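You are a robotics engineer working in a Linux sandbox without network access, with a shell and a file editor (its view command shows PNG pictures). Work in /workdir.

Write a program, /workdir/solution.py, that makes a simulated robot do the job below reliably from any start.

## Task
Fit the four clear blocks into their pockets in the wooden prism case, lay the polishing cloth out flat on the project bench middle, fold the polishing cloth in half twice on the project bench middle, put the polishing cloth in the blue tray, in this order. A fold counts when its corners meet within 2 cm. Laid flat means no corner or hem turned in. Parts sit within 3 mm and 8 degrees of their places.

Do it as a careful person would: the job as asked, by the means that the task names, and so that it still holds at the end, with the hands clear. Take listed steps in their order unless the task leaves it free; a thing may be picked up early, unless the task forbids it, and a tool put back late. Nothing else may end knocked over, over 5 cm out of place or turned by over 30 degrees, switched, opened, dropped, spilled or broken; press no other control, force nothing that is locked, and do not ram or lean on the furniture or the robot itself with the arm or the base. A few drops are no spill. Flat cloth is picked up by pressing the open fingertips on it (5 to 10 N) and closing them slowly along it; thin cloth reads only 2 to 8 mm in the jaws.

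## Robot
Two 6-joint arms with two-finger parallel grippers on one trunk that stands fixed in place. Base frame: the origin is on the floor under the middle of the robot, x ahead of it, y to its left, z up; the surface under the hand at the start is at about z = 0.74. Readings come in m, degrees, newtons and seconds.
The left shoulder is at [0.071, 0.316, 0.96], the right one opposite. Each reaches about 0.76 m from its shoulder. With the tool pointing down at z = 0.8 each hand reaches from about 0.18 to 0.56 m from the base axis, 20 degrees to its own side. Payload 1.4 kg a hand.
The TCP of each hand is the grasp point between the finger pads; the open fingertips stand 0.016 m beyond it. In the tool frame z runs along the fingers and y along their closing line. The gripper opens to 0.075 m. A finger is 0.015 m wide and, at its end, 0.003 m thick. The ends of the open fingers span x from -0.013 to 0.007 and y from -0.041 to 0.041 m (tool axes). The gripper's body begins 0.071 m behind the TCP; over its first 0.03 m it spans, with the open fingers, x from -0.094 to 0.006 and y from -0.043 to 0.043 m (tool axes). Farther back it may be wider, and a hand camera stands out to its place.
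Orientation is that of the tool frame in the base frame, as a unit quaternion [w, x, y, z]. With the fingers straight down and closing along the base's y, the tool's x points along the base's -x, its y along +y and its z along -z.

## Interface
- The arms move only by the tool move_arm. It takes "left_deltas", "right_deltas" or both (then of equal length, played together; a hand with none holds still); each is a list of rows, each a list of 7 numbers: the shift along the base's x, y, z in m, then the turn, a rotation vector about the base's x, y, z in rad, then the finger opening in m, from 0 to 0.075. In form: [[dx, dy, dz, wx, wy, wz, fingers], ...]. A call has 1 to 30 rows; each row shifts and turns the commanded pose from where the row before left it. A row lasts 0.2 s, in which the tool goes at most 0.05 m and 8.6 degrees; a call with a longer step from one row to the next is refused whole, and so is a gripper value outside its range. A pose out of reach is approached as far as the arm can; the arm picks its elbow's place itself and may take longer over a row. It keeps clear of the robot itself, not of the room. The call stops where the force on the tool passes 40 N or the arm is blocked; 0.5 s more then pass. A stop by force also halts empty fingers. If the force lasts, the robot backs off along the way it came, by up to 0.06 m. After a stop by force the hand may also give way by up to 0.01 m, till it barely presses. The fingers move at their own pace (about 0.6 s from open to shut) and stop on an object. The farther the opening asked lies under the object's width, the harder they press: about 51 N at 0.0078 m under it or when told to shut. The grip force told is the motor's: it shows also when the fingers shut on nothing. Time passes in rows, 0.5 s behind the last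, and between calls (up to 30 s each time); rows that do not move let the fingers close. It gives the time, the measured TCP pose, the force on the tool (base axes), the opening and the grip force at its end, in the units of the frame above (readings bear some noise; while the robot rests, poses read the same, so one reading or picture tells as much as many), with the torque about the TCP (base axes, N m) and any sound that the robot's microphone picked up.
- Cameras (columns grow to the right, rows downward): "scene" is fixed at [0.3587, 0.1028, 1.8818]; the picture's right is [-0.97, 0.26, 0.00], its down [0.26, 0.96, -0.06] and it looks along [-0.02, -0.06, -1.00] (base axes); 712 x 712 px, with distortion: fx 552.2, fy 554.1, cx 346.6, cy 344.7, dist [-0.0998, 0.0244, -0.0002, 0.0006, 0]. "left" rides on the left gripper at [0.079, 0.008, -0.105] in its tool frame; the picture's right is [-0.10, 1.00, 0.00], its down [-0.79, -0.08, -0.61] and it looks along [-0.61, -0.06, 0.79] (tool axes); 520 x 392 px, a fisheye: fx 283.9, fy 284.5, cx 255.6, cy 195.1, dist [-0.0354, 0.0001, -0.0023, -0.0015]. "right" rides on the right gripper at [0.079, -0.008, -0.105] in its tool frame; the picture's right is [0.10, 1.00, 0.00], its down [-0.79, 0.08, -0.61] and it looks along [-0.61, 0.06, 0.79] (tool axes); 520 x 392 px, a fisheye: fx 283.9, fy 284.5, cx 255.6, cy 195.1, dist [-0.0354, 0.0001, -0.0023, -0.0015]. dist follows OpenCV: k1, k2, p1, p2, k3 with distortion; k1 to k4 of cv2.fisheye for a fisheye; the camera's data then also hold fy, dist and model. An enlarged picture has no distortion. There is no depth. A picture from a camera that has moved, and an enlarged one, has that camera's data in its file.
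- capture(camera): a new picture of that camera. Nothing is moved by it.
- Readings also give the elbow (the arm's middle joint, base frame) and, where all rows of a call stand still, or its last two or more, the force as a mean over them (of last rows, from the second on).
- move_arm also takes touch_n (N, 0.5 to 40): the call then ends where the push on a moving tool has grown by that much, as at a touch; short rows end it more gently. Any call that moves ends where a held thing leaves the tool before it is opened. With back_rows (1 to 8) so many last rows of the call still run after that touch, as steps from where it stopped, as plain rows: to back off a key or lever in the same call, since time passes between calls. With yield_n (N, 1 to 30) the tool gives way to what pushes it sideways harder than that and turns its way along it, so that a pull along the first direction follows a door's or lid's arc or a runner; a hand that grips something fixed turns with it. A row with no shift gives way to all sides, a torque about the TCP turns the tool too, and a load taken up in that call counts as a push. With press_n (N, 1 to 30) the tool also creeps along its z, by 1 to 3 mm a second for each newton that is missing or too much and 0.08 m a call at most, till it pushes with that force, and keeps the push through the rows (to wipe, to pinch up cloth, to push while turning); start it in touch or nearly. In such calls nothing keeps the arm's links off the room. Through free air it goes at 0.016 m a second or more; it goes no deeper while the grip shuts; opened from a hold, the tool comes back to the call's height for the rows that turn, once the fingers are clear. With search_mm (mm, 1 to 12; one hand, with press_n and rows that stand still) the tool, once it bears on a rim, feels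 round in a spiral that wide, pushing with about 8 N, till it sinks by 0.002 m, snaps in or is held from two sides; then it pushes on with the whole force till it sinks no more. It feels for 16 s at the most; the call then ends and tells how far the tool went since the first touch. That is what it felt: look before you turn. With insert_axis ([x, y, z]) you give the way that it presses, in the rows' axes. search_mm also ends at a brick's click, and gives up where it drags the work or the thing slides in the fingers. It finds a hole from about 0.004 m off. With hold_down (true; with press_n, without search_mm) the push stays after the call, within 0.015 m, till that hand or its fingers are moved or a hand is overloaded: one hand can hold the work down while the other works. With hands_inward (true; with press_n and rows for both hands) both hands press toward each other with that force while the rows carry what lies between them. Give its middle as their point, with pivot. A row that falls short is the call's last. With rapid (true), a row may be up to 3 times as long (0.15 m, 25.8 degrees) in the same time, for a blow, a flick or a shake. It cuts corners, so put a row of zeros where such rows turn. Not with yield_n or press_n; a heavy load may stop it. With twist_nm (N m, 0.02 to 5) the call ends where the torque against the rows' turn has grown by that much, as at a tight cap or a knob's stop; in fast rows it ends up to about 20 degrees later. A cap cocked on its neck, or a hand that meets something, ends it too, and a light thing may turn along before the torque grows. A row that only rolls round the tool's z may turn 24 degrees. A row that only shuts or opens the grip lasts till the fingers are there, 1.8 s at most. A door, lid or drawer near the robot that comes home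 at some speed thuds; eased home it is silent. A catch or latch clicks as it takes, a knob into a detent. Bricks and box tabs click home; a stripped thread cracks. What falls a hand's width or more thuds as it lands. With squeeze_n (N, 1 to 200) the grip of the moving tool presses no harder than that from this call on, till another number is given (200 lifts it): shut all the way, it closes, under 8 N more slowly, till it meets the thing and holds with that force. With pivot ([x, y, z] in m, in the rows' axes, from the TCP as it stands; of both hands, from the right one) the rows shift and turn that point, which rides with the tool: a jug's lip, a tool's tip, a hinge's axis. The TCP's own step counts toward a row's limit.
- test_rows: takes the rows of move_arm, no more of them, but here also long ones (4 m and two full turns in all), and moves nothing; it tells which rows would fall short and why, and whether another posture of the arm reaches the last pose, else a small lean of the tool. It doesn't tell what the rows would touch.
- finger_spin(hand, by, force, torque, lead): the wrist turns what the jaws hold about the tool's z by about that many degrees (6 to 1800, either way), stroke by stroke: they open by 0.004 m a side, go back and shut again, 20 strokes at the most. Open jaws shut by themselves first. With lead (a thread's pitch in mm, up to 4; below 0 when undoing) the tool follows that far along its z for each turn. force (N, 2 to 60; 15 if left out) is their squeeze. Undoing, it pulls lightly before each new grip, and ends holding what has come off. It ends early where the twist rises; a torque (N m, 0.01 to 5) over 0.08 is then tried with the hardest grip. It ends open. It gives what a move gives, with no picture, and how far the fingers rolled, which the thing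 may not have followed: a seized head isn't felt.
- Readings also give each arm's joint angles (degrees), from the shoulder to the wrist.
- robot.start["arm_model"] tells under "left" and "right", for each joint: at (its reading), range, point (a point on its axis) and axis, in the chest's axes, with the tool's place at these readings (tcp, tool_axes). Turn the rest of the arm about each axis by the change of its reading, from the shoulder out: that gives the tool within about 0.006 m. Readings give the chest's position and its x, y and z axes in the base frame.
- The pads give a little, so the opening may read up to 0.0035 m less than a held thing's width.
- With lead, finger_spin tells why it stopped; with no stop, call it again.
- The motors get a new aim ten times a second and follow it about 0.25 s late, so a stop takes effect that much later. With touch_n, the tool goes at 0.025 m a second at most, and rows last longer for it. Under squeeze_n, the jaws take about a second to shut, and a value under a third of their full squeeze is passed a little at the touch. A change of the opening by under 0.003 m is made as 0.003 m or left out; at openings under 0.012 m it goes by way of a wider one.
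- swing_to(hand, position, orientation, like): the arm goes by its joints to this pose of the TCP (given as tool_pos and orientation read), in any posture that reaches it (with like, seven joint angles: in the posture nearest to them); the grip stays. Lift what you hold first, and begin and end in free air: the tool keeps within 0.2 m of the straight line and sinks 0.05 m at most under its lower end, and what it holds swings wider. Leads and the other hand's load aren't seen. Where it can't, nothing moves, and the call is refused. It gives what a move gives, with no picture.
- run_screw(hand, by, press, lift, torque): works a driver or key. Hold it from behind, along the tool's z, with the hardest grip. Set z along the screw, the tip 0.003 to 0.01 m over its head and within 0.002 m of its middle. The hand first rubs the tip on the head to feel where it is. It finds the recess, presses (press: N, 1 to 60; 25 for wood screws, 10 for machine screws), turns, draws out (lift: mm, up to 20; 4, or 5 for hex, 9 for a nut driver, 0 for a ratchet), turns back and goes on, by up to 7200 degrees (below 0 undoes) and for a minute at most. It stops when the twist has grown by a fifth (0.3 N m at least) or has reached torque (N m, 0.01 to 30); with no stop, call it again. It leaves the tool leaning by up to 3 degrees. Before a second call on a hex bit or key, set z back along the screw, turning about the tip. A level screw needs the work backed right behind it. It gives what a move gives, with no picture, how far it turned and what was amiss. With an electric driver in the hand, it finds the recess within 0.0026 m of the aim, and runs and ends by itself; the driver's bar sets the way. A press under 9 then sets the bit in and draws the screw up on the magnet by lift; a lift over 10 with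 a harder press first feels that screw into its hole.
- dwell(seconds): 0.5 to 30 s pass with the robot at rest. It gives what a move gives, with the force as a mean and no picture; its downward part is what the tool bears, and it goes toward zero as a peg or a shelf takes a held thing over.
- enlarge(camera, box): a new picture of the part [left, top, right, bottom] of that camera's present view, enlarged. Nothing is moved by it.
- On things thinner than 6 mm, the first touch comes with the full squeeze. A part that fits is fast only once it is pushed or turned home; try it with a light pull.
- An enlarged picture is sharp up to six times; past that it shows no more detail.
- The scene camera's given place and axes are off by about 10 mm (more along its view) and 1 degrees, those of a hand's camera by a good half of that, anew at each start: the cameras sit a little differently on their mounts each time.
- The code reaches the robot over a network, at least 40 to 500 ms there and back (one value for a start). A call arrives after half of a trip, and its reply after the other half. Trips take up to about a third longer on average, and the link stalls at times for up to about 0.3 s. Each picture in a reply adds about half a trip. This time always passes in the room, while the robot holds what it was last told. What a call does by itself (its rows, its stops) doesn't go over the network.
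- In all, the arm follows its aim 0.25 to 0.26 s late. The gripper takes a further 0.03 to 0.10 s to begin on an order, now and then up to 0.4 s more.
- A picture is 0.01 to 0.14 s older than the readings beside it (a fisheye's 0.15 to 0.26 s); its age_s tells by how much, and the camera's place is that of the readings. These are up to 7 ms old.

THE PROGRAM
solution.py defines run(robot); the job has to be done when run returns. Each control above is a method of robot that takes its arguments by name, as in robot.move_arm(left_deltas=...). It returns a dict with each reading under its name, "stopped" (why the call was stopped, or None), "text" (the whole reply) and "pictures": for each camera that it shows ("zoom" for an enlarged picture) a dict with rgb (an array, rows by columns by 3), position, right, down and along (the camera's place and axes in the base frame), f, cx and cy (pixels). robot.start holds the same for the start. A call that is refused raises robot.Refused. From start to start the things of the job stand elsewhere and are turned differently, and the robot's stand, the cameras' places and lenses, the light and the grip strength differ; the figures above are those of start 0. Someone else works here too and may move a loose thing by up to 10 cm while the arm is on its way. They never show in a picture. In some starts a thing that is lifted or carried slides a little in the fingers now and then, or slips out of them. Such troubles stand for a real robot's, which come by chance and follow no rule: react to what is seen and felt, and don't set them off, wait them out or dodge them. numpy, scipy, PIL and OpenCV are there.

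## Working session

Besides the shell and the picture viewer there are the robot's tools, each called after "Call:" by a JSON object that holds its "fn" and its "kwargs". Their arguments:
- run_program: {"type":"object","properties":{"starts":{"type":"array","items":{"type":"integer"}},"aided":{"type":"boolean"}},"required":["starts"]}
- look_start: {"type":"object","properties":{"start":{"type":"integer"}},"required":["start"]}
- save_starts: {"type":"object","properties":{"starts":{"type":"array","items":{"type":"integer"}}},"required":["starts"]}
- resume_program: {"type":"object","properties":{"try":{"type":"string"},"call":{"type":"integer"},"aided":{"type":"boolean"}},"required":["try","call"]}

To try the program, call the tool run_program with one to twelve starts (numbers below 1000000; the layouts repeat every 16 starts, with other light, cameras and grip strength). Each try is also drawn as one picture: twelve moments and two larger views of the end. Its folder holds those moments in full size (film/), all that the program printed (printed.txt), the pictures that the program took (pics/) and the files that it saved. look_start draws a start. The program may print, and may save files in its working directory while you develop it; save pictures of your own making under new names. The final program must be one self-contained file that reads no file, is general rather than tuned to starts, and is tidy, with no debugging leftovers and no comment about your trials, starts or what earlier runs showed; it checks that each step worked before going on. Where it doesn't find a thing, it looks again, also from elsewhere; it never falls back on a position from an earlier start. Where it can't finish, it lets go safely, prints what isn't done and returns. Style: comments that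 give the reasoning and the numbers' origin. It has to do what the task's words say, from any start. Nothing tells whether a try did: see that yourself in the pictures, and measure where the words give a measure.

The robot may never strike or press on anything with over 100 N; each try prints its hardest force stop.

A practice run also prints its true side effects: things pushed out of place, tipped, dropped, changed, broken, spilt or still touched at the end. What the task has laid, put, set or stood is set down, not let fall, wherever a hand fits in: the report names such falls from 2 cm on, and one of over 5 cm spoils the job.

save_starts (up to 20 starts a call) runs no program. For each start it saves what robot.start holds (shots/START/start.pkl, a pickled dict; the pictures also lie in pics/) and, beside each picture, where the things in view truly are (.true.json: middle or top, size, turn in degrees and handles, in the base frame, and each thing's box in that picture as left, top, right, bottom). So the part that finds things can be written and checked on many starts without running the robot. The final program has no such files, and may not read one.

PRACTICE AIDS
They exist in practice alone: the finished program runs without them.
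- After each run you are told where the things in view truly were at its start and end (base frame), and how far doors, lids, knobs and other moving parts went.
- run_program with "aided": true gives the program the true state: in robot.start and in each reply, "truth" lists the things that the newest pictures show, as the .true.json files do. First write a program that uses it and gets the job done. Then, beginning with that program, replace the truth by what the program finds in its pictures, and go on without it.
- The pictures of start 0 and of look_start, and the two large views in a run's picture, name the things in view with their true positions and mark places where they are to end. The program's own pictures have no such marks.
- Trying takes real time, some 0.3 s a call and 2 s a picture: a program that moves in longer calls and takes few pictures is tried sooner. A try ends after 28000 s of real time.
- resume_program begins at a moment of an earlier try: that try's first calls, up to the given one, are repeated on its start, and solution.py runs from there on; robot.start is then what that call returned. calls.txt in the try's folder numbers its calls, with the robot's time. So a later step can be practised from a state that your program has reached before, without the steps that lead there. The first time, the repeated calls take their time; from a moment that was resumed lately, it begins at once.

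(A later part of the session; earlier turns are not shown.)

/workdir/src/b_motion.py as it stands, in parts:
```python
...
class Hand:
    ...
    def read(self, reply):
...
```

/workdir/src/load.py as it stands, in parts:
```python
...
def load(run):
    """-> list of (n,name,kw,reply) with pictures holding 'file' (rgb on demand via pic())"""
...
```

View /workdir/v/a.png

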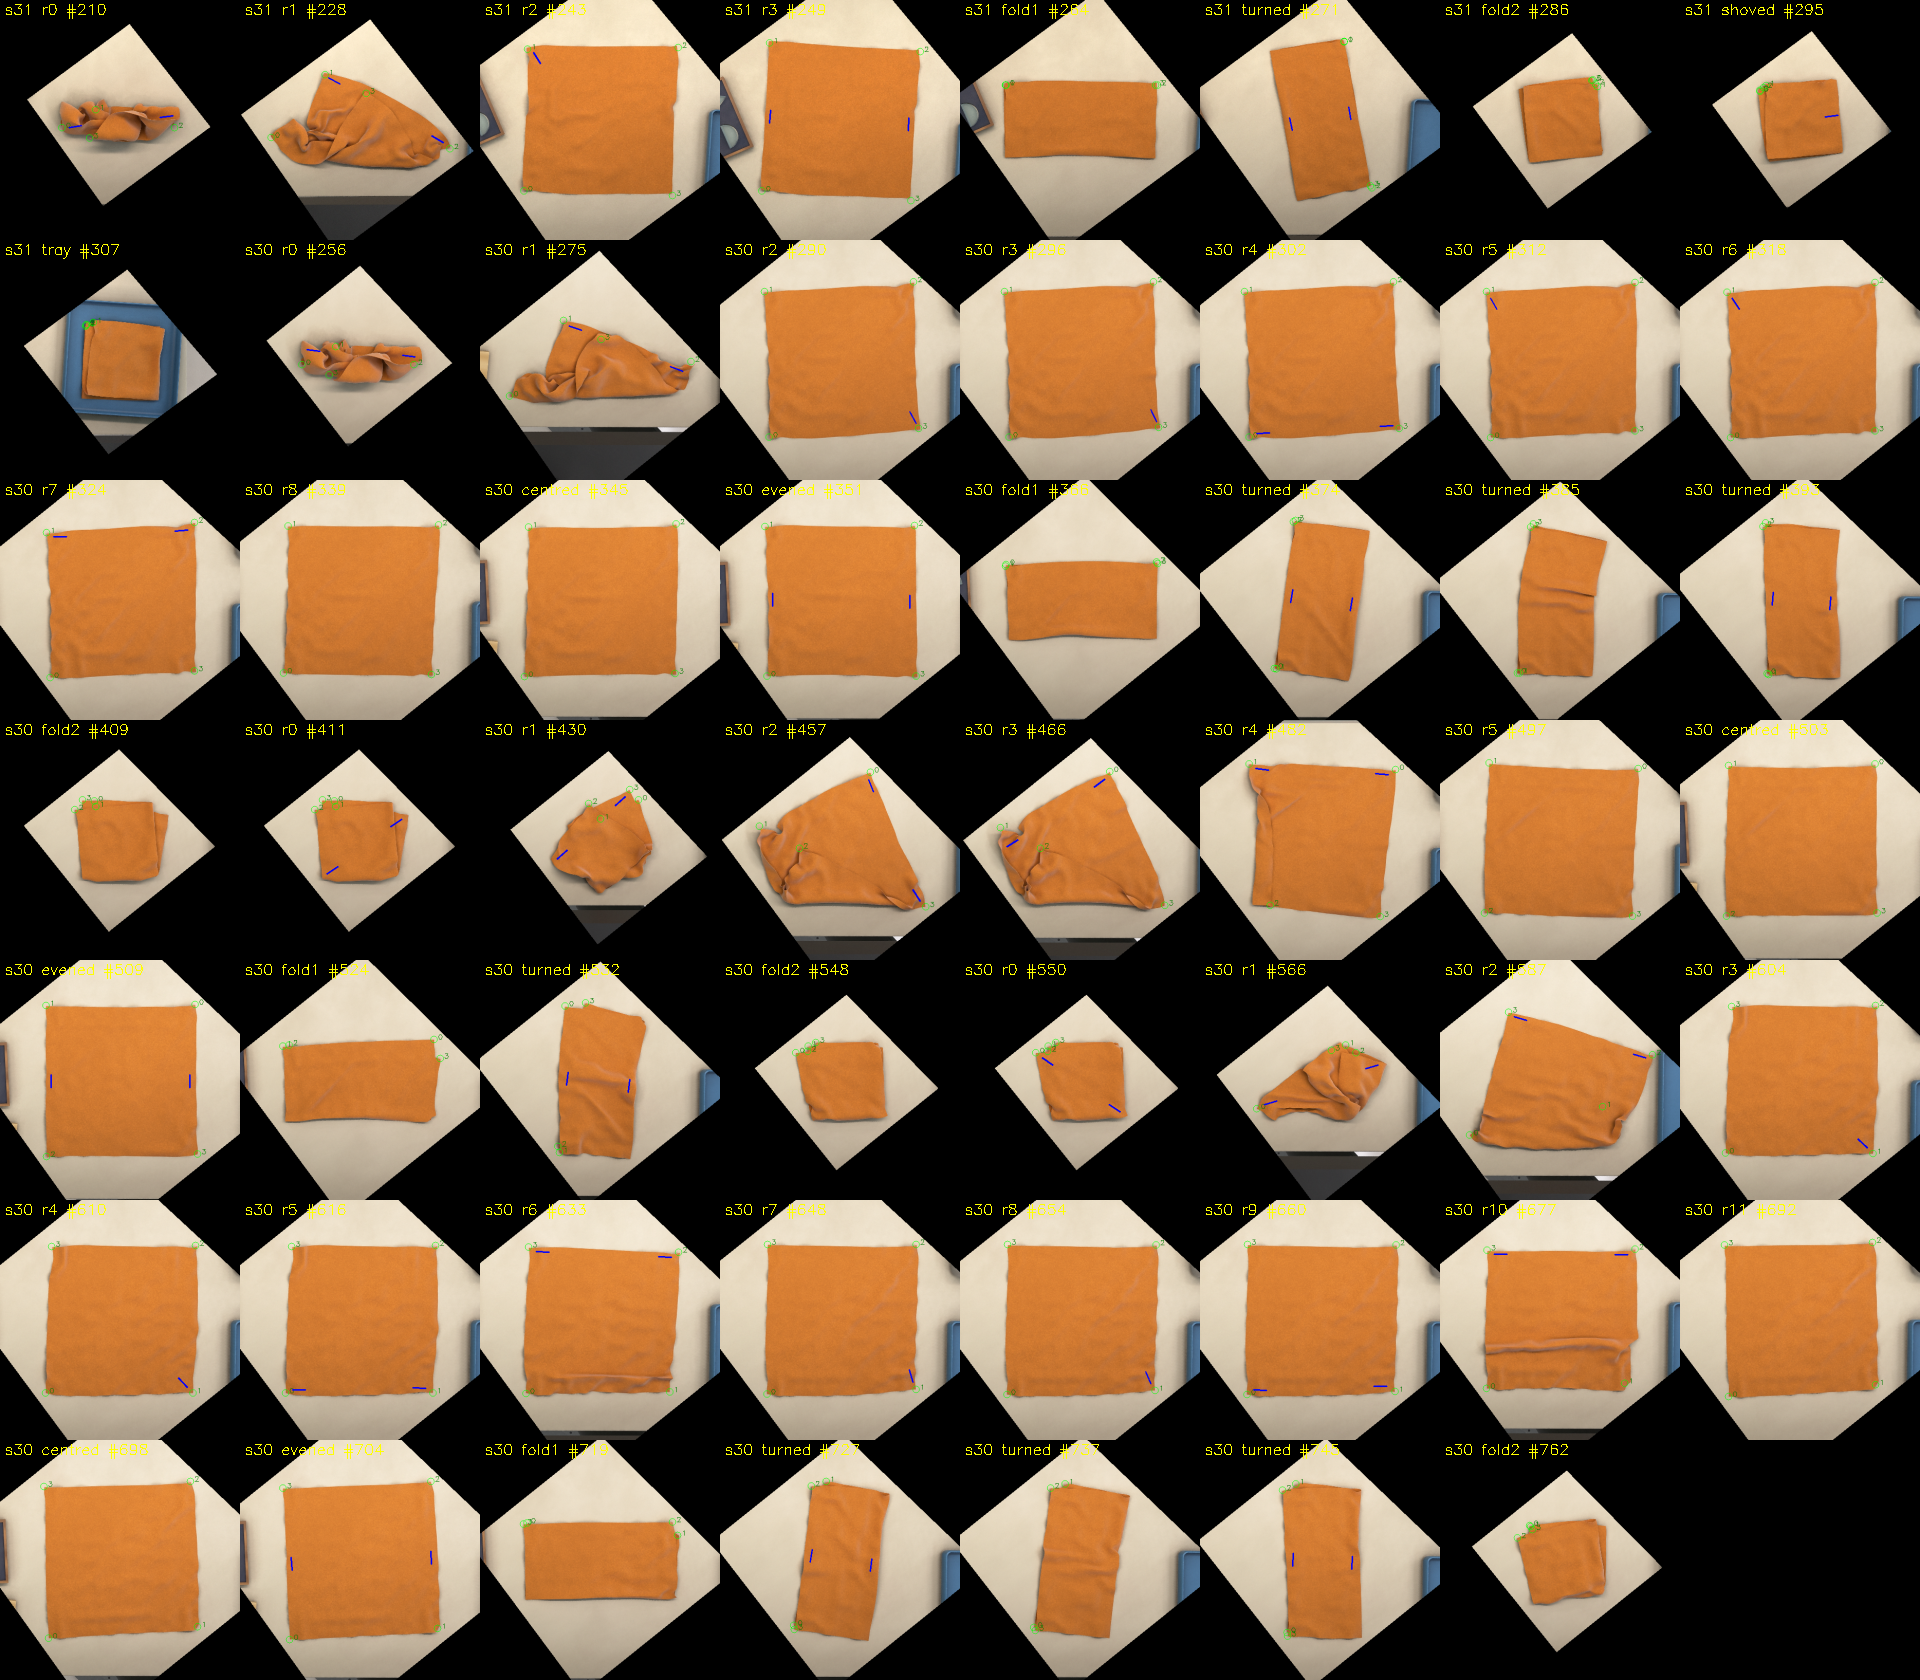

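```bash
cd /workdir; echo FOLD1; grep -h "== fold1" runs/0[56]*/log.txt | sed -E 's/ C \[.*//; s/open.*d01,23,12,03,02,13//' | awk '{$1="";print}' | sort -u | head -50; echo FOLD2; for f in runs/06[3-9]*/log.txt; do grep -H "== fold2\|== tray" $f | sed -E 's/runs.//; s/log.txt//; s/open.*d01,23,12,03,02,13//' ; done | cut -c1-200
```

```text
FOLD1
 == fold1 share 0.50 quad [172. 357. 173. 349.] flaw 6 [ 1. 5. 355. 349. 354. 350.]
 == fold1 share 0.50 quad [343. 176. 352. 171.] flaw 8 [ 5. 5. 353. 354. 352. 355.]
 == fold1 share 0.50 quad [349. 172. 359. 172.] flaw 7 [ 16. 11. 352. 350. 361. 341.]
 == fold1 share 0.50 quad [350. 172. 355. 174.] flaw 6 [ 10. 11. 344. 346. 352. 338.]
 == fold1 share 0.51 quad [174. 358. 176. 352.] flaw 14 [352. 348. 34. 9. 339. 361.]
 == fold1 share 0.51 quad [177. 361. 173. 350.] flaw 4 [ 9. 6. 354. 354. 360. 348.]
 == fold1 share 0.51 quad [354. 173. 351. 176.] flaw 4 [356. 354. 3. 1. 355. 355.]
 == fold1 share 0.51 quad [354. 175. 358. 174.] flaw 4 [ 9. 7. 354. 352. 359. 347.]
 == fold1 share 0.52 quad [177. 360. 173. 359.] flaw 4 [ 9. 5. 352. 354. 358. 348.]
 == fold1 share 0.52 quad [347. 190. 359. 167.] flaw 9 [353. 354. 14. 47. 339. 368.]
 == fold1 share 0.52 quad [361. 175. 363. 178.] flaw 17 [344. 349. 26. 12. 361. 332.]
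FOLD2
063_start0/:4 == fold2 share 0.27 quad [181. 175. 184. 182.] flaw 12  [18. 18. 19.  7. 23. 19.] C [[1, -10, 0], [-12, 2, 0], [4, 13, 0], [6, -5, 2]] 
064_start0/:20 == fold2 share 0.30 quad [177. 181. 228. 202.] flaw 44  [48. 54. 31. 34. 22. 82.] C [[-5, -8, 0], [1, 40, 0], [8, 10, 0], [-5, -42, 0]] 
065_start0/:20 == fold2 share 0.27 quad [179. 186. 176. 189.] flaw 4  [17. 14. 23. 25. 38. 12.] C [[-19, -6, -2], [-5, 3, -2], [18, 4, 1], [5, -1, 3]] 
066_start0/:26 == fold2 share 0.27 quad [175. 182. 193. 180.] flaw 21  [19. 18. 28. 16. 24. 32.] C [[-9, 4, 0], [4, 18, 0], [11, -9, 0], [-7, -12, 2]] 
067_start0/:29 == fold2 share 0.28 quad [174. 202. 199. 176.] flaw 22  [55. 39. 66. 12. 36. 67.] C [[-1, -13, 0], [-32, 32, 0], [29, 6, 0], [4, -24, 0]] 
068_start0/:21 == fold2 share 0.23 quad [163. 128. 210. 203.] flaw 22  [13. 19. 64. 62. 71. 57.] C [[-34, 5, 7], [-27, 9, -3], [36, 1, -3], [25, -14, 0]] 
069_start30/:409 == fold2 share 0.29 quad [176. 179. 222. 192.] flaw 28  [14. 28. 50. 28. 49. 35.] C [[8, -17, 0], [-5, -21, -1], [-12, 28, 0], [10, 11, 0]] 
069_start30/:548 == fold2 share 0.27 quad [173. 181. 207. 177.] flaw 17  [32. 29. 12. 53. 27. 21.] C [[-11, 25, -3], [4, -3, 2], [-8, -2, 0], [13, -22, 0]] 
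069_start30/:762 == fold2 share 0.27 quad [170. 175. 213. 184.] flaw 25  [ 9. 40. 43. 11. 41. 13.] C [[10, -5, -1], [8, -8, 7], [-19, 24, -2], [1, -11, -3]] 
069_start31/:286 == fold2 share 0.26 quad [172. 185. 184. 179.] flaw 11  [20. 13. 12.  5. 12. 22.] C [[7, 3, 1], [-9, -8, 6], [-3, -2, -3], [6, 7, -3]] 
069_start31/:307 == tray share 0.26 quad [173. 182. 186. 177.] flaw 9  [18.  5. 18.  5.  5. 20.] C [[-2, 4, 2], [5, -13, 3], [1, 3, -3], [-4, 5, -2]] 
```

```bash
cd /workdir; for f in runs/0[56][0-9]*/log.txt; do if grep -q "== fold2" $f; then echo "$f" | sed 's/runs.//; s/.log.txt//'; grep -B9 -m1 "== fold2" $f | grep -E "== turned|== fold2| up \[.*\[\[" | tail -3 | sed -E 's/share.*flaw//; s/open.*d01,23,12,03,02,13//' | cut -c1-170; fi; done | tail -80
```

```text
050_start0
    12 up [0.0024, 0.0023] tips [[310, -31, 17], [292, 75, 12]] [[298, -53, 30], [301, -53, 23], [624, -4, 2], [614, -5, 4]] [  8.  10. 327. 321. 331. 317.]
29 == fold2  9  [20. 48. 34. 40. 20. 21.] C [[-12, 6, 5], [9, 6, 1], [-23, -8, -4], [26, -5, -4]] 
051_start0
    11 up [0.0022, 0.0017] tips [[311, -33, 14], [294, 77, 12]] [[299, -55, 26], [297, -52, 3], [627, -5, 2], [617, -5, 3]] [ 23.  10. 333. 323. 333. 323.]
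22 == fold2  4  [ 28.  10.  72.  90. 100.  62.] C [[-54, -2, 6], [-26, -5, 5], [45, 4, -6], [35, 3, -5]] 
052_start0
    10 up [0.0028, 0.0023] [[-163, -79, 12], [-157, -83, 1], [146, -90, 3], [129, -88, 4]] [ 13.  17. 303. 293. 310. 286.]
20 == fold2  13  [18. 19. 20.  7. 23. 20.] C [[-10, 1, 0], [4, 12, 0], [12, -6, 0], [-7, -5, 2]] 
053_start0
20 == fold2  13  [18. 19. 19.  7. 23. 21.] C [[-9, 0, 0], [4, 12, 0], [13, -5, 0], [-6, -6, 2]] 
054_start0
31 == fold2  13  [18. 21. 19.  6. 21. 23.] C [[-8, 0, -1], [6, 12, -1], [12, -6, -1], [-9, -5, 2]] 
055_start0
36 == fold2  36  [ 61. 138.  68.  12. 126.  73.] C [[-19, -38, -8], [1, 19, -3], [42, 69, 19], [-22, -50, -7]] 
056_start0
    9 up [0.0023, 0.0023] [[-155, -85, 11], [-151, -87, 1], [138, -101, 2], [132, -95, 3]] [ 11.   8. 290. 287. 294. 284.]
28 == fold2  20  [28. 15. 22. 29. 42. 21.] C [[-22, 8, -1], [6, 10, -1], [16, -10, 0], [1, -10, 2]] 
057_start0
    40 up [0.0079, 0.0029] [[-169, -74, 13], [-163, -81, 1], [149, -84, 2], [135, -83, 4]] [ 15.  14. 312. 304. 318. 297.]
50 == fold2  34  [ 68. 121.  84.  28.  94.  92.] C [[-6, -28, -1], [-32, 35, -2], [51, 47, 4], [-14, -55, -1]] 
060_start0
    619 up [0.0097, 0.003] [[152, -80, 1], [-153, -96, 9], [-171, -83, 1], [149, -75, 1]] [306. 321.  23.   5. 323. 304.]
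628 == fold2  41  [17. 66. 35. 71. 30. 87.] C [[3, -18, 0], [-8, -32, 0], [-20, 2, 0], [26, 48, 1]] 
060_start11
    409 up [0.0031, 0.0023] [[149, -88, 1], [131, -97, 8], [-152, -75, 2], [-143, -79, 1]] [ 21.   9. 283. 292. 301. 275.]
418 == fold2  16  [28.  7. 17. 21. 14. 13.] C [[13, 8, -2], [-5, -12, 5], [0, 4, -2], [-6, 0, -1]] 
060_start4
    415 up [0.0026, 0.0021] [[157, -91, 1], [146, -92, 8], [-156, -82, 3], [-152, -80, 1]] [ 13.   5. 302. 309. 313. 298.]
424 == fold2  14  [22. 12. 17.  9. 10. 28.] C [[7, 1, -1], [-9, -13, 5], [-3, 1, -2], [5, 10, -2]] 
060_start6
    694 up [0.0029, 0.0022] [[169, -84, 1], [157, -86, 8], [-147, -80, 1], [-145, -82, 1]] [ 14.   2. 304. 314. 316. 302.]
703 == fold2  22  [20.  6. 23. 11.  9. 28.] C [[4, -3, -2], [-13, -11, 5], [1, 6, -2], [7, 8, -2]] 
060_start9
    524 up [0.0021, 0.0021] [[-140, -96, 5], [168, -92, 1], [163, -95, 3], [-138, -93, 5]] [308. 302.   6.   3. 303. 306.]
533 == fold2  4  [ 7. 22.  8. 15. 14. 20.] C [[2, -3, -4], [5, 3, -2], [3, 8, 4], [-12, -7, 0]] 
061_start0
4 == fold2  12  [17. 19. 19.  7. 23. 20.] C [[-10, 0, 0], [4, 11, 0], [13, -6, 0], [-7, -6, 2]] 
062_start0
4 == fold2  12  [17. 19. 19.  7. 23. 20.] C [[-10, 0, 0], [4, 11, 0], [13, -6, 0], [-7, -6, 2]] 
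063_start0
4 == fold2  12  [18. 18. 19.  7. 23. 19.] C [[1, -10, 0], [-12, 2, 0], [4, 13, 0], [6, -5, 2]] 
064_start0
4 == turned  4  [ 13.  10. 345. 341. 351. 335.] C [[-173, -26, 8], [-166, -29, -3], [174, 28, -2], [164, 28, -1]] 
    10 up [0.0106, 0.0045] [[-167, -75, 12], [-160, -80, 1], [151, -83, 2], [137, -82, 4]] [ 14.  14. 311. 304. 318. 297.]
20 == fold2  44  [48. 54. 31. 34. 22. 82.] C [[-5, -8, 0], [1, 40, 0], [8, 10, 0], [-5, -42, 0]] 
065_start0
4 == turned  4  [ 13.  10. 345. 341. 351. 335.] C [[-173, -26, 8], [-166, -29, -3], [174, 28, -2], [164, 28, -1]] 
    10 up [0.0043, 0.0083] [[-153, -92, 12], [-148, -96, 1], [161, -77, 2], [149, -76, 4]] [ 13.  12. 310. 303. 315. 298.]
20 == fold2  4  [17. 14. 23. 25. 38. 12.] C [[-19, -6, -2], [-5, 3, -2], [18, 4, 1], [5, -1, 3]] 
066_start0
    16 up [0.0034, 0.0034] [[-157, -79, 11], [-163, -77, 1], [149, -84, 2], [134, -85, 4]] [ 12.  15. 312. 291. 306. 297.]
26 == fold2  21  [19. 18. 28. 16. 24. 32.] C [[-9, 4, 0], [4, 18, 0], [11, -9, 0], [-7, -12, 2]] 
067_start0
    19 up [0.0099, 0.003] [[-171, -64, 12], [-166, -69, 1], [148, -88, 2], [135, -87, 4]] [ 13.  13. 315. 307. 320. 302.]
29 == fold2  22  [55. 39. 66. 12. 36. 67.] C [[-1, -13, 0], [-32, 32, 0], [29, 6, 0], [4, -24, 0]] 
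068_start0
    11 up [0.0042, 0.0039] [[-167, -84, 13], [-163, -87, 1], [156, -84, 2], [145, -83, 4]] [ 13.  11. 319. 313. 324. 308.]
21 == fold2  22  [13. 19. 64. 62. 71. 57.] C [[-34, 5, 7], [-27, 9, -3], [36, 1, -3], [25, -14, 0]] 
069_start30
393 == turned  9  [  5.   9. 346. 352. 344. 354.] C [[-174, -2, -1], [-176, -6, 1], [170, 7, 0], [178, 2, -1]] 
    400 up [0.002, 0.0029] [[-156, 64, 1], [-157, 60, 4], [142, 103, 3], [153, 99, 1]] [  5.  11. 303. 311. 301. 312.]
409 == fold2  28  [14. 28. 50. 28. 49. 35.] C [[8, -17, 0], [-5, -21, -1], [-12, 28, 0], [10, 11, 0]] 
069_start31
271 == turned  4  [  1.   5. 347. 342. 346. 343.] C [[169, 32, 1], [170, 32, 2], [-171, -33, -2], [-167, -30, -2]] 
    277 up [0.0027, 0.0024] [[147, -89, 5], [133, -96, 6], [-164, -89, 1], [-160, -88, 1]] [ 16.   4. 297. 308. 311. 294.]
286 == fold2  11  [20. 13. 12.  5. 12. 22.] C [[7, 3, 1], [-9, -8, 6], [-3, -2, -3], [6, 7, -3]] 
```

```bash
cd /workdir; grep -c "STOP undo" runs/069_start*/log.txt; cd src; python3 - <<'EOF'
from load import *
for s in (24,30,31):
  L=load(f'/workdir/runs/069_start{s}')
  for n,name,kw,d in L:
    if name=='move_arm' and n>190:
        r=[l for l in d['text'].split('\n') if 'reach' in l or 'force' in (d['stopped'] or '') and 'stopped' in l]
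        if r: print(s,n,len(next(iter(kw.values()))),r[0][:210],d['left_tool_pos'],d['right_tool_pos'])
EOF
sed -n '/220 == r1/,/276 == r5/p' ../runs/069_start24/log.txt | grep -E "shut|up |tips" | cut -c1-260; tail -2 ../runs/069_start31/calls.txt; tail -1 ../runs/069_start30/calls.txt; grep -E "^(ready|blocks done|end)" ../runs/069_start{24,30,31}/log.txt
```

```text
runs/069_start16/log.txt:0
runs/069_start18/log.txt:0
runs/069_start24/log.txt:4
runs/069_start26/log.txt:0
runs/069_start30/log.txt:7
runs/069_start31/log.txt:0
24 215 13 right hand out of reach, approached as far as the arm can: row 3 (row 3: the arm would meet the robot's body; short by 0.003 m and 0.0 degrees) [0.2652, 0.3339, 0.7594] [0.2633, 0.0652, 0.7619]
24 385 13 right hand out of reach, approached as far as the arm can: row 3 (row 3: the arm would meet the robot's body; short by 0.006 m and 1.0 degrees) [0.2631, 0.353, 0.7566] [0.2568, 0.0972, 0.7622]
24 422 13 right hand out of reach, approached as far as the arm can: row 3 (row 3: the arm would meet the robot's body; short by 0.005 m and 1.0 degrees) [0.2658, 0.3294, 0.7568] [0.2617, 0.0725, 0.7628]
24 465 13 right hand out of reach, approached as far as the arm can: row 2 (row 2: the arm would meet the robot's body; short by 0.012 m and 2.0 degrees) [0.2648, 0.3314, 0.7567] [0.2657, 0.0693, 0.761]
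30 425 13 right hand out of reach, approached as far as the arm can: row 3 (row 3: the arm would meet the robot's body; short by 0.007 m and 1.0 degrees) [0.2628, 0.2261, 0.7574] [0.2602, 0.0484, 0.7602]
30 452 13 right hand out of reach, approached as far as the arm can: row 2 (row 2: the arm would meet the robot's body; short by 0.009 m and 2.0 degrees) [0.2653, 0.2869, 0.7622] [0.2609, -0.0179, 0.7599]
30 536 14 stopped in row 8 (right hand): the force on the tool passed its limit at 40 N (the readings are from after the stop); the commanded pose is now the measured one [0.4282, 0.1898, 0.759] [0.3967, 0.0334, 0.7591]
30 561 13 right hand out of reach, approached as far as the arm can: row 3 (row 3: the arm would meet the robot's body; short by 0.009 m and 1.0 degrees) [0.2638, 0.221, 0.7569] [0.2598, 0.0587, 0.7632]
30 582 13 right hand out of reach, approached as far as the arm can: row 1 (row 1: the arm would meet the robot's body; short by 0.005 m and 0.0 degrees) [0.2621, 0.2918, 0.7579] [0.2656, -0.0172, 0.7581]
30 599 13 stopped in row 5 (right hand): the force on the tool passed its limit at 40 N (the readings are from after the stop); the commanded pose is now the measured one [0.6088, 0.2618, 0.7599] [0.5903, -0.0212, 0.7625]
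30 628 13 right hand out of reach, approached as far as the arm can: row 3 (row 3: the arm would meet the robot's body; short by 0.006 m and 1.0 degrees) [0.2599, 0.274, 0.7569] [0.258, 0.0082, 0.7576]
30 672 13 right hand out of reach, approached as far as the arm can: row 2 (row 2: the arm would meet the robot's body; short by 0.008 m and 1.0 degrees) [0.2621, 0.2679, 0.7571] [0.2594, -0.0007, 0.7577]
 tips [([0.274, 0.022], 0.14, np.float64(0.35), True), ([0.395, 0.127], 0.0, np.float64(0.6), False), ([0.424, 0.272], 0.27, np.float64(1.33), False), ([0.377, 0.33], 0.0, np.float64(0.48), False), ([0.311, 0.408], 0.68, np.float64(1.54), False), ([0.238, 0.35
   225 right shut [-2.4 -4.9 -7.1 -1.4 -1.3 -0.9] F [-0.33 -0.62 13.79] 0.0 32.8 [17. 17.]
   225 left shut [-2.6 -1.8 -0.9 -0.6  0.5 -0. ] F [ 0.09 -0.24 12.15] 0.0018 57.0 [17.  8.]
   up [0.0, 0.0018]
 tips [([0.279, 0.021], 0.14, np.float64(0.37), True), ([0.281, 0.026], 0.03, np.float64(0.16), True), ([0.401, 0.122], 0.01, np.float64(0.65), False), ([0.42, 0.268], 0.08, np.float64(0.95), False), ([0.38, 0.331], 0.0, np.float64(0.52), False), ([0.317, 0.41
   236 right shut [-4.2 -7.1 -7.2 -1.9 -0.3 -0.2] F [-0.03  0.86 14.58] 0.0019 0.1 [16. 13.]
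   236 left shut [-2.6 -1.5 -0.8 -0.8  0.5 -0.1] F [-0.32 -0.13 12.43] 0.0018 56.9 [16. 10.]
   up [0.0, 0.0018]
 tips [([0.291, 0.016], 0.14, np.float64(0.4), True), ([0.408, 0.118], 0.02, np.float64(0.73), False), ([0.42, 0.27], 0.04, np.float64(0.87), False), ([0.324, 0.414], 0.66, np.float64(1.54), False), ([0.245, 0.354], 0.01, np.float64(0.03), True), ([0.277, 0.02
   247 right shut [-0.4 -3.8 -7.  -1.2 -1.  -1.5] F [-0.72 -0.48 14.66] 0.0 42.1 [16. 22.]
   247 left shut [-2.3 -0.7 -1.  -0.3  0.5 -0.1] F [-0.62 -0.3  12.79] 0.0018 57.7 [16. 10.]
   up [0.0, 0.0018]
 tips [([0.299, 0.014], 0.14, np.float64(0.41), True), ([0.298, 0.019], 0.14, np.float64(0.41), True), ([0.304, 0.019], 0.08, np.float64(0.31), True), ([0.322, 0.032], 0.0, np.float64(0.21), True), ([0.421, 0.123], 0.01, np.float64(0.77), False), ([0.423, 0.26
   258 right shut [-4.8 -6.8 -7.1 -1.9 -0.7 -0.4] F [-1.46 -1.35 14.  ] 0.0011 56.6 [20. 15.]
   258 left shut [-2.7  0.5 -0.8 -0.2  0.5 -0. ] F [-0.35 -0.46 12.42] 0.0019 56.9 [18. 10.]
   up [0.0011, 0.0019]
320 807.2 s capture
321 808.0 s enlarge
774 2224.1 s enlarge
../runs/069_start24/log.txt:ready 63 201.07210302352905
../runs/069_start24/log.txt:blocks done 179 519.4404709339142
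../runs/069_start24/log.txt:end 480 3305.3630039691925
../runs/069_start30/log.txt:ready 65 206.7176012992859
../runs/069_start30/log.txt:blocks done 238 679.1104099750519
../runs/069_start30/log.txt:end 774 5546.934958219528
../runs/069_start31/log.txt:ready 65 223.0510802268982
../runs/069_start31/log.txt:blocks done 192 603.5418813228607
../runs/069_start31/log.txt:end 321 1700.4849274158478
```

```bash
cd /workdir; diff -rq bak/0210 src | grep differ; grep -n "def self_clearance" -A22 src/a_geom.py
```

```text
Files bak/0210/b_motion.py and src/b_motion.py differ
Files bak/0210/g_plan.py and src/g_plan.py differ
Files bak/0210/h_setup.py and src/h_setup.py differ
Files bak/0210/i_blockjob.py and src/i_blockjob.py differ
191:def self_clearance(q):
192-    """How far the hand stays off the upper arm, the shoulder, the camera mast and the plate that
193-    carries the shoulders, beyond the margins at which test_rows begins to object."""
194-    frames = link_frames(q)
195-    points = apply(frames[-1] @ TOOL_AT_ZERO, HAND_OUTLINE)
196-    x, y, z = points.T
197-    upper_arm = apply(frames[0], JOINT_POINTS[1]), apply(frames[1], JOINT_POINTS[2])
198-    return min(distance_to_line(points, *upper_arm).min() - 0.058,
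199-               distance_to_line(points, JOINT_POINTS[0] - 0.08 * EZ, JOINT_POINTS[0]).min() - 0.078,
200-               np.hypot(x, y).min() - 0.09,
201-               np.max([x - 0.18, np.abs(y) - 0.45, 0.78 - z, z - 0.846], 0).min())
202-
203-
204-# ---------------------------------------------------------------------------
205-# Pictures
206-# ---------------------------------------------------------------------------
207-
208-class View:
209-    """A picture with its lens. `given` is the camera pose that came with it (x right,
210-    y down, z along); `T` is the best knowledge of where the camera truly was."""
211-
212-    def __init__(self, picture):
213-        self.rgb = picture["rgb"]
```

```bash
cd /workdir; for s in 24 30 31; do echo $s; grep "right shut" runs/069_start$s/log.txt | sed -E 's/.*shut //' | cut -c1-90 | head -13; done
```

```text
24
[-3.6 -2.3 -5.1 -0.6  0.5  0.3] F [-0.79 -0.47  9.08] 0.0016 57.1 [ 6. 10.]
[-2.4 -4.9 -7.1 -1.4 -1.3 -0.9] F [-0.33 -0.62 13.79] 0.0 32.8 [17. 17.]
[-4.2 -7.1 -7.2 -1.9 -0.3 -0.2] F [-0.03  0.86 14.58] 0.0019 0.1 [16. 13.]
[-0.4 -3.8 -7.  -1.2 -1.  -1.5] F [-0.72 -0.48 14.66] 0.0 42.1 [16. 22.]
[-4.8 -6.8 -7.1 -1.9 -0.7 -0.4] F [-1.46 -1.35 14.  ] 0.0011 56.6 [20. 15.]
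[ 4.1 -6.9 -6.5 -1.  -0.9 -1.5] F [-0.68 -0.7  13.67] 0.0026 10.7 [-13.  22.]
[ 6.4 -3.9 -5.9 -0.7 -1.2 -2. ] F [-1.75 -1.42 12.66] 0.0 44.1 [-9. 35.]
[ 9.5 -2.1  1.9 -0.1 -2.5 -1.6] F [ 0.1 -0.4  0.3] 0.0016 56.8 [-1. 46.]
[-5.4  6.9 -4.9  0.9  1.7  1.8] F [-1.12  0.01 10.39] 0.0014 56.8 [ 5. 39.]
[-5.6  5.3 -5.   1.   2.4  1.7] F [-1.09 -0.07 11.03] 0.0019 26.9 [-13.  37.]
[-3.2  9.6 -5.5  2.3  1.6  1. ] F [0.19 0.76 9.58] 0.0019 26.7 [-8. 37.]
[-5.4  1.2 -5.   0.7  1.8  0.7] F [-0.28 -0.14 10.41] 0.0018 50.5 [-11.  -7.]
[ 8.3 -0.8 -7.  -0.8 -2.4 -1.6] F [-0.78 -0.68 15.28] 0.0018 57.2 [ 0. 28.]
30
[-4.5 -2.5 -6.1 -1.   0.6 -0. ] F [0.3  0.49 8.19] 0.0051 8.0 [-8. 10.]
[-2.7 -3.7 -5.1 -1.1  0.5  0.4] F [-0.65  0.03  7.5 ] 0.002 51.9 [-20.  -7.]
[-2.  -1.  -6.6 -0.5  0.1  0.2] F [-0.47  0.31  6.83] 0.0 32.5 [3. 0.]
[-4.7  2.3 -4.3  0.6  0.6  0.4] F [-0.32  0.06  9.03] 0.0018 52.5 [ 4. 37.]
[-2.2 -4.3 -5.3 -1.3  0.2  0.1] F [-0.25 -0.06 10.35] 0.0018 51.6 [89. 28.]
[-7.2 -7.4 -6.8 -1.8  1.2 -0.3] F [-0.52 -0.48 15.97] 0.0068 8.4 [82. 30.]
[-3.7 -6.  -6.6 -1.8  0.5 -0.3] F [-0.5  -0.28 15.75] 0.0068 7.2 [85. 40.]
[-7.4  1.1 -5.9  0.3  1.5  0. ] F [-1.55 -0.56  7.85] 0.0022 51.5 [35. 10.]
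[ -7.6 -11.   -7.5  -2.4  -0.7  -0.8] F [-1.29 -1.41 12.56] 0.002 51.4 [42. 10.]
[-5.4  1.1 -5.6  3.7  2.4  0.2] F [-0.15 -1.63 17.96] 0.0 40.2 [-58.  -6.]
[-10.3  -4.3  -6.7  -2.    0.8  -1.1] F [-1.24 -1.23 12.48] 0.0018 51.6 [36. 30.]
[-2.7 -1.5 -5.3 -0.1  0.9 -1.2] F [-1.56 -0.9  11.18] 0.0064 6.5 [-3. 39.]
[-11.  -10.   -6.8  -1.8  -1.1  -1.5] F [-2.22 -1.87 18.11] 0.0048 5.5 [90. 28.]
31
[-1.1  1.2 -0.2  0.  -0.  -0.3] F [ 0.22 -0.29 10.  ] 0.002 45.5 [ 8. 10.]
[-0.3  0.9 -0.9  0.2 -0.4 -0.1] F [-0.41 -0.09 10.2 ] 0.0017 50.6 [-31.  -8.]
[ 0.7 -1.3 -0.1 -0.5 -0.2 -0.4] F [-0.16 -0.42 12.05] 0.002 9.3 [87. 25.]
[-0.1 -1.5 -0.4 -0.7 -0.3 -0.2] F [-0.09 -0.59 17.57] 0.0027 50.7 [100.  28.]
[-1.5  3.  -1.6  0.8  0.1 -0.2] F [-0.06 -0.6  16.84] 0.0031 21.5 [5. 0.]
```

```bash
cd /workdir; cat src/d_calib.py; for f in runs/06[09]_start*/log.txt runs/05[89]_start*/log.txt; do python3 - $f <<'EOF'
import sys,re,numpy as np
t=open(sys.argv[1]).read(); o=sys.argv[1][5:-8]
for side in('left','right'):
    v=[[float(x) for x in m.split()] for m in re.findall(side+r' shut \[([^\]]*)\]',t)]
    if v: v=np.array(v); o+=f'  {side} n={len(v)} z med {np.median(v[:,2]):.1f} first {v[0,2]} iqr {np.subtract(*np.percentile(v[:,2],[75,25])):.1f} lat {np.median(np.hypot(v[:,0],v[:,1])):.1f}'
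print(o)
EOF
done
```

```text
# ---------------------------------------------------------------------------
# Calibration. The joints' zeros and the cameras' mounts are off anew at each start; the hands
# look at the case and the tray from all round, and what explains all pictures is taken as true.
# ---------------------------------------------------------------------------

# The camera sees freely from the tool's z axis to the fingertips; this is the middle of that field.
FREE_SIGHT = vec(-math.sin(20 * DEG), 0, math.cos(20 * DEG))


def viewpoint(hand, target, distance, axes):
    """The tool pose with these axes whose camera has the target in its free field."""
    return pose(axes, target - axes @ (FREE_SIGHT * distance + hand.mount[:3, 3]))


def ball(middle, radius):
    return middle[:3] + radius * np.r_[np.eye(3), -np.eye(3)]


def spread_out(hand, poses, count):
    """Those of the poses that differ most in the joints, in an order that is quick to go through."""
    joints = np.array([hand.joints(T) for T in poses]) * vec(1, 1, 1, 1, 1.5, 0.6)
    chosen = [np.linalg.norm(joints - np.median(joints, 0), axis=1).argmin()]
    while len(chosen) < min(count, len(poses)):
        chosen.append(np.linalg.norm(joints[:, None] - joints[chosen], axis=2).min(1).argmax())
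    return [poses[i] for i in sorted(chosen, key=lambda i: joints[i, 5])]


def sight(view, shape, T, doubt):
    """Finds the case or the tray in a view, within `doubt` (m) of T. Gives its pose and the share
    of its edges that were found; the share is 0 where it isn't there."""
    reach = shape.radius + doubt
    yaws = yaw_of(T) + np.arange(-9, 9.1, 3) * DEG
    fits = [fit_shape(shape, rough, [view], (0.016, 0.012, 0.008, 0.005, 0.003, 0.0015), vec(0.03, 0.03, 0.02, 0.06, 0.06, 0.2))
            for rough in search_for(view, shape, T[:2, 3] - reach, T[:2, 3] + reach, yaws, (0.95, 1, 1.05))[:2]]
    return max(fits, key=lambda fit: fit[1], default=(T, 0.0))


def calibrate(rig, things, sightings):
    """`things` maps shapes to their poses on the bench. A sighting is (hand or None, view, shape,
    the shape's pose in that camera). Sets the arms' offsets, the mounts, the scene camera and the
    things' poses; gives what is left of each sighting's error, in m."""
    shapes = list(things)
    # How far each unknown is expected to be off: an arm's joint zeros, its camera's mount and its
    # base; the scene camera; the things. Arms of this kind lean back by 1 degree at the base and
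    # sag forward by as much at the shoulder.
    arm = np.r_[vec(0.6, 0.5, 0.7, 2, 2, 2) * DEG, [0.004] * 3, [0.5 * DEG] * 3, 0.007, 0.003, 0.002, 0.2 * DEG, 0.3 * DEG]
    spreads = np.r_[arm, arm, 0.01, 0.01, 0.02, [DEG] * 3, [0.1, 0.1, 0.2] * len(shapes)]

    def unpack(x):
        x = x * spreads
        arms = {hand: (nudged(pose(None, hand.shoulder), np.r_[part[12:16], part[16] - DEG, 0]) @ pose(None, -hand.shoulder),
                       part[:6] + vec(0, 1, 0.5, 0, 0, 0) * DEG, nudged(hand.drawn_mount, part[6:12]))
                for hand, part in zip(rig.hands, x[:34].reshape(2, 17))}
        places = {shape: level_pose(*(things[shape][:2, 3] + step[:2]), BENCH_Z, yaw_of(things[shape]) + step[2])
                  for shape, step in zip(shapes, x[40:].reshape(-1, 3))}
        return arms, nudged(rig.scene.given, x[34:40]), places

    def misses(x):
        """For each sighting, how far the shape's corners lie across the camera's rays to them."""
        arms, scene, places = unpack(x)
        result = []
        for hand, view, shape, seen in sightings:
            camera = scene
            if hand:
                base, offsets, mount = arms[hand]
                camera = base @ forward(hand.side, view.links + offsets) @ mount
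            corners = at_height(rectangle(shape.radius, shape.radius), 0.02)
            rays = apply(seen, corners)
            result.append(np.cross(apply(inverse(camera) @ places[shape], corners), rays)
                          / np.linalg.norm(rays, axis=1, keepdims=True))
        return np.array(result)

    x, trust = np.zeros(len(spreads)), np.ones(len(sightings))
    for _ in range(3):      # the gears' play leaves about 0.4 mm; sightings far beyond that lose their say
        x = least_squares(lambda x: np.r_[x, (misses(x) * trust[:, None, None]).ravel() / 0.0004], x, max_nfev=3).x
        errors = np.linalg.norm(misses(x), axis=2).mean(1)
        trust = 1 / (1 + (errors / max(0.001, 2 * np.median(errors))) ** 2)
    arms, rig.scene.T, places = unpack(x)
    for hand in rig.hands:
        q = hand.joints(hand.aim)
        hand.base, hand.offsets, hand.mount = arms[hand]
        hand.aim = hand.pose_at(q)
    things.update(places)
060_start0  left n=4 z med 0.0 first 1.6 iqr 0.5 lat 3.4  right n=10 z med 0.2 first 1.1 iqr 0.6 lat 2.0
060_start11  left n=5 z med -2.5 first -0.8 iqr 0.9 lat 3.7  right n=7 z med -0.6 first 0.4 iqr 0.2 lat 2.5
060_start13  left n=11 z med -0.6 first -0.6 iqr 0.7 lat 3.1  right n=11 z med -1.5 first -0.7 iqr 0.9 lat 5.6
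060_start4  left n=6 z med 0.7 first 1.2 iqr 1.8 lat 2.8  right n=7 z med 0.4 first 1.1 iqr 0.7 lat 3.1
060_start6  left n=9 z med -0.6 first -0.3 iqr 1.9 lat 4.5  right n=10 z med 2.2 first 2.1 iqr 1.3 lat 5.4
060_start9  left n=8 z med -2.0 first -0.6 iqr 1.9 lat 3.6  right n=9 z med -3.3 first -4.0 iqr 1.1 lat 2.6
069_start16
069_start18
069_start24  left n=16 z med -0.9 first -0.3 iqr 0.5 lat 2.5  right n=16 z med -6.3 first -5.1 iqr 2.0 lat 7.6
069_start26
069_start30  left n=24 z med -1.1 first 1.3 iqr 2.1 lat 3.4  right n=24 z med -6.5 first -6.1 iqr 1.0 lat 5.4
069_start31  left n=4 z med -0.8 first -0.3 iqr 0.6 lat 2.5  right n=5 z med -0.4 first -0.2 iqr 0.7 lat 1.5
058_start0  left n=1 z med -2.2 first -2.2 iqr 0.0 lat 5.4  right n=1 z med 2.4 first 2.4 iqr 0.0 lat 0.9
059_start0  left n=2 z med -0.8 first 0.7 iqr 1.5 lat 3.5  right n=2 z med 0.7 first 0.9 iqr 0.2 lat 3.0
```

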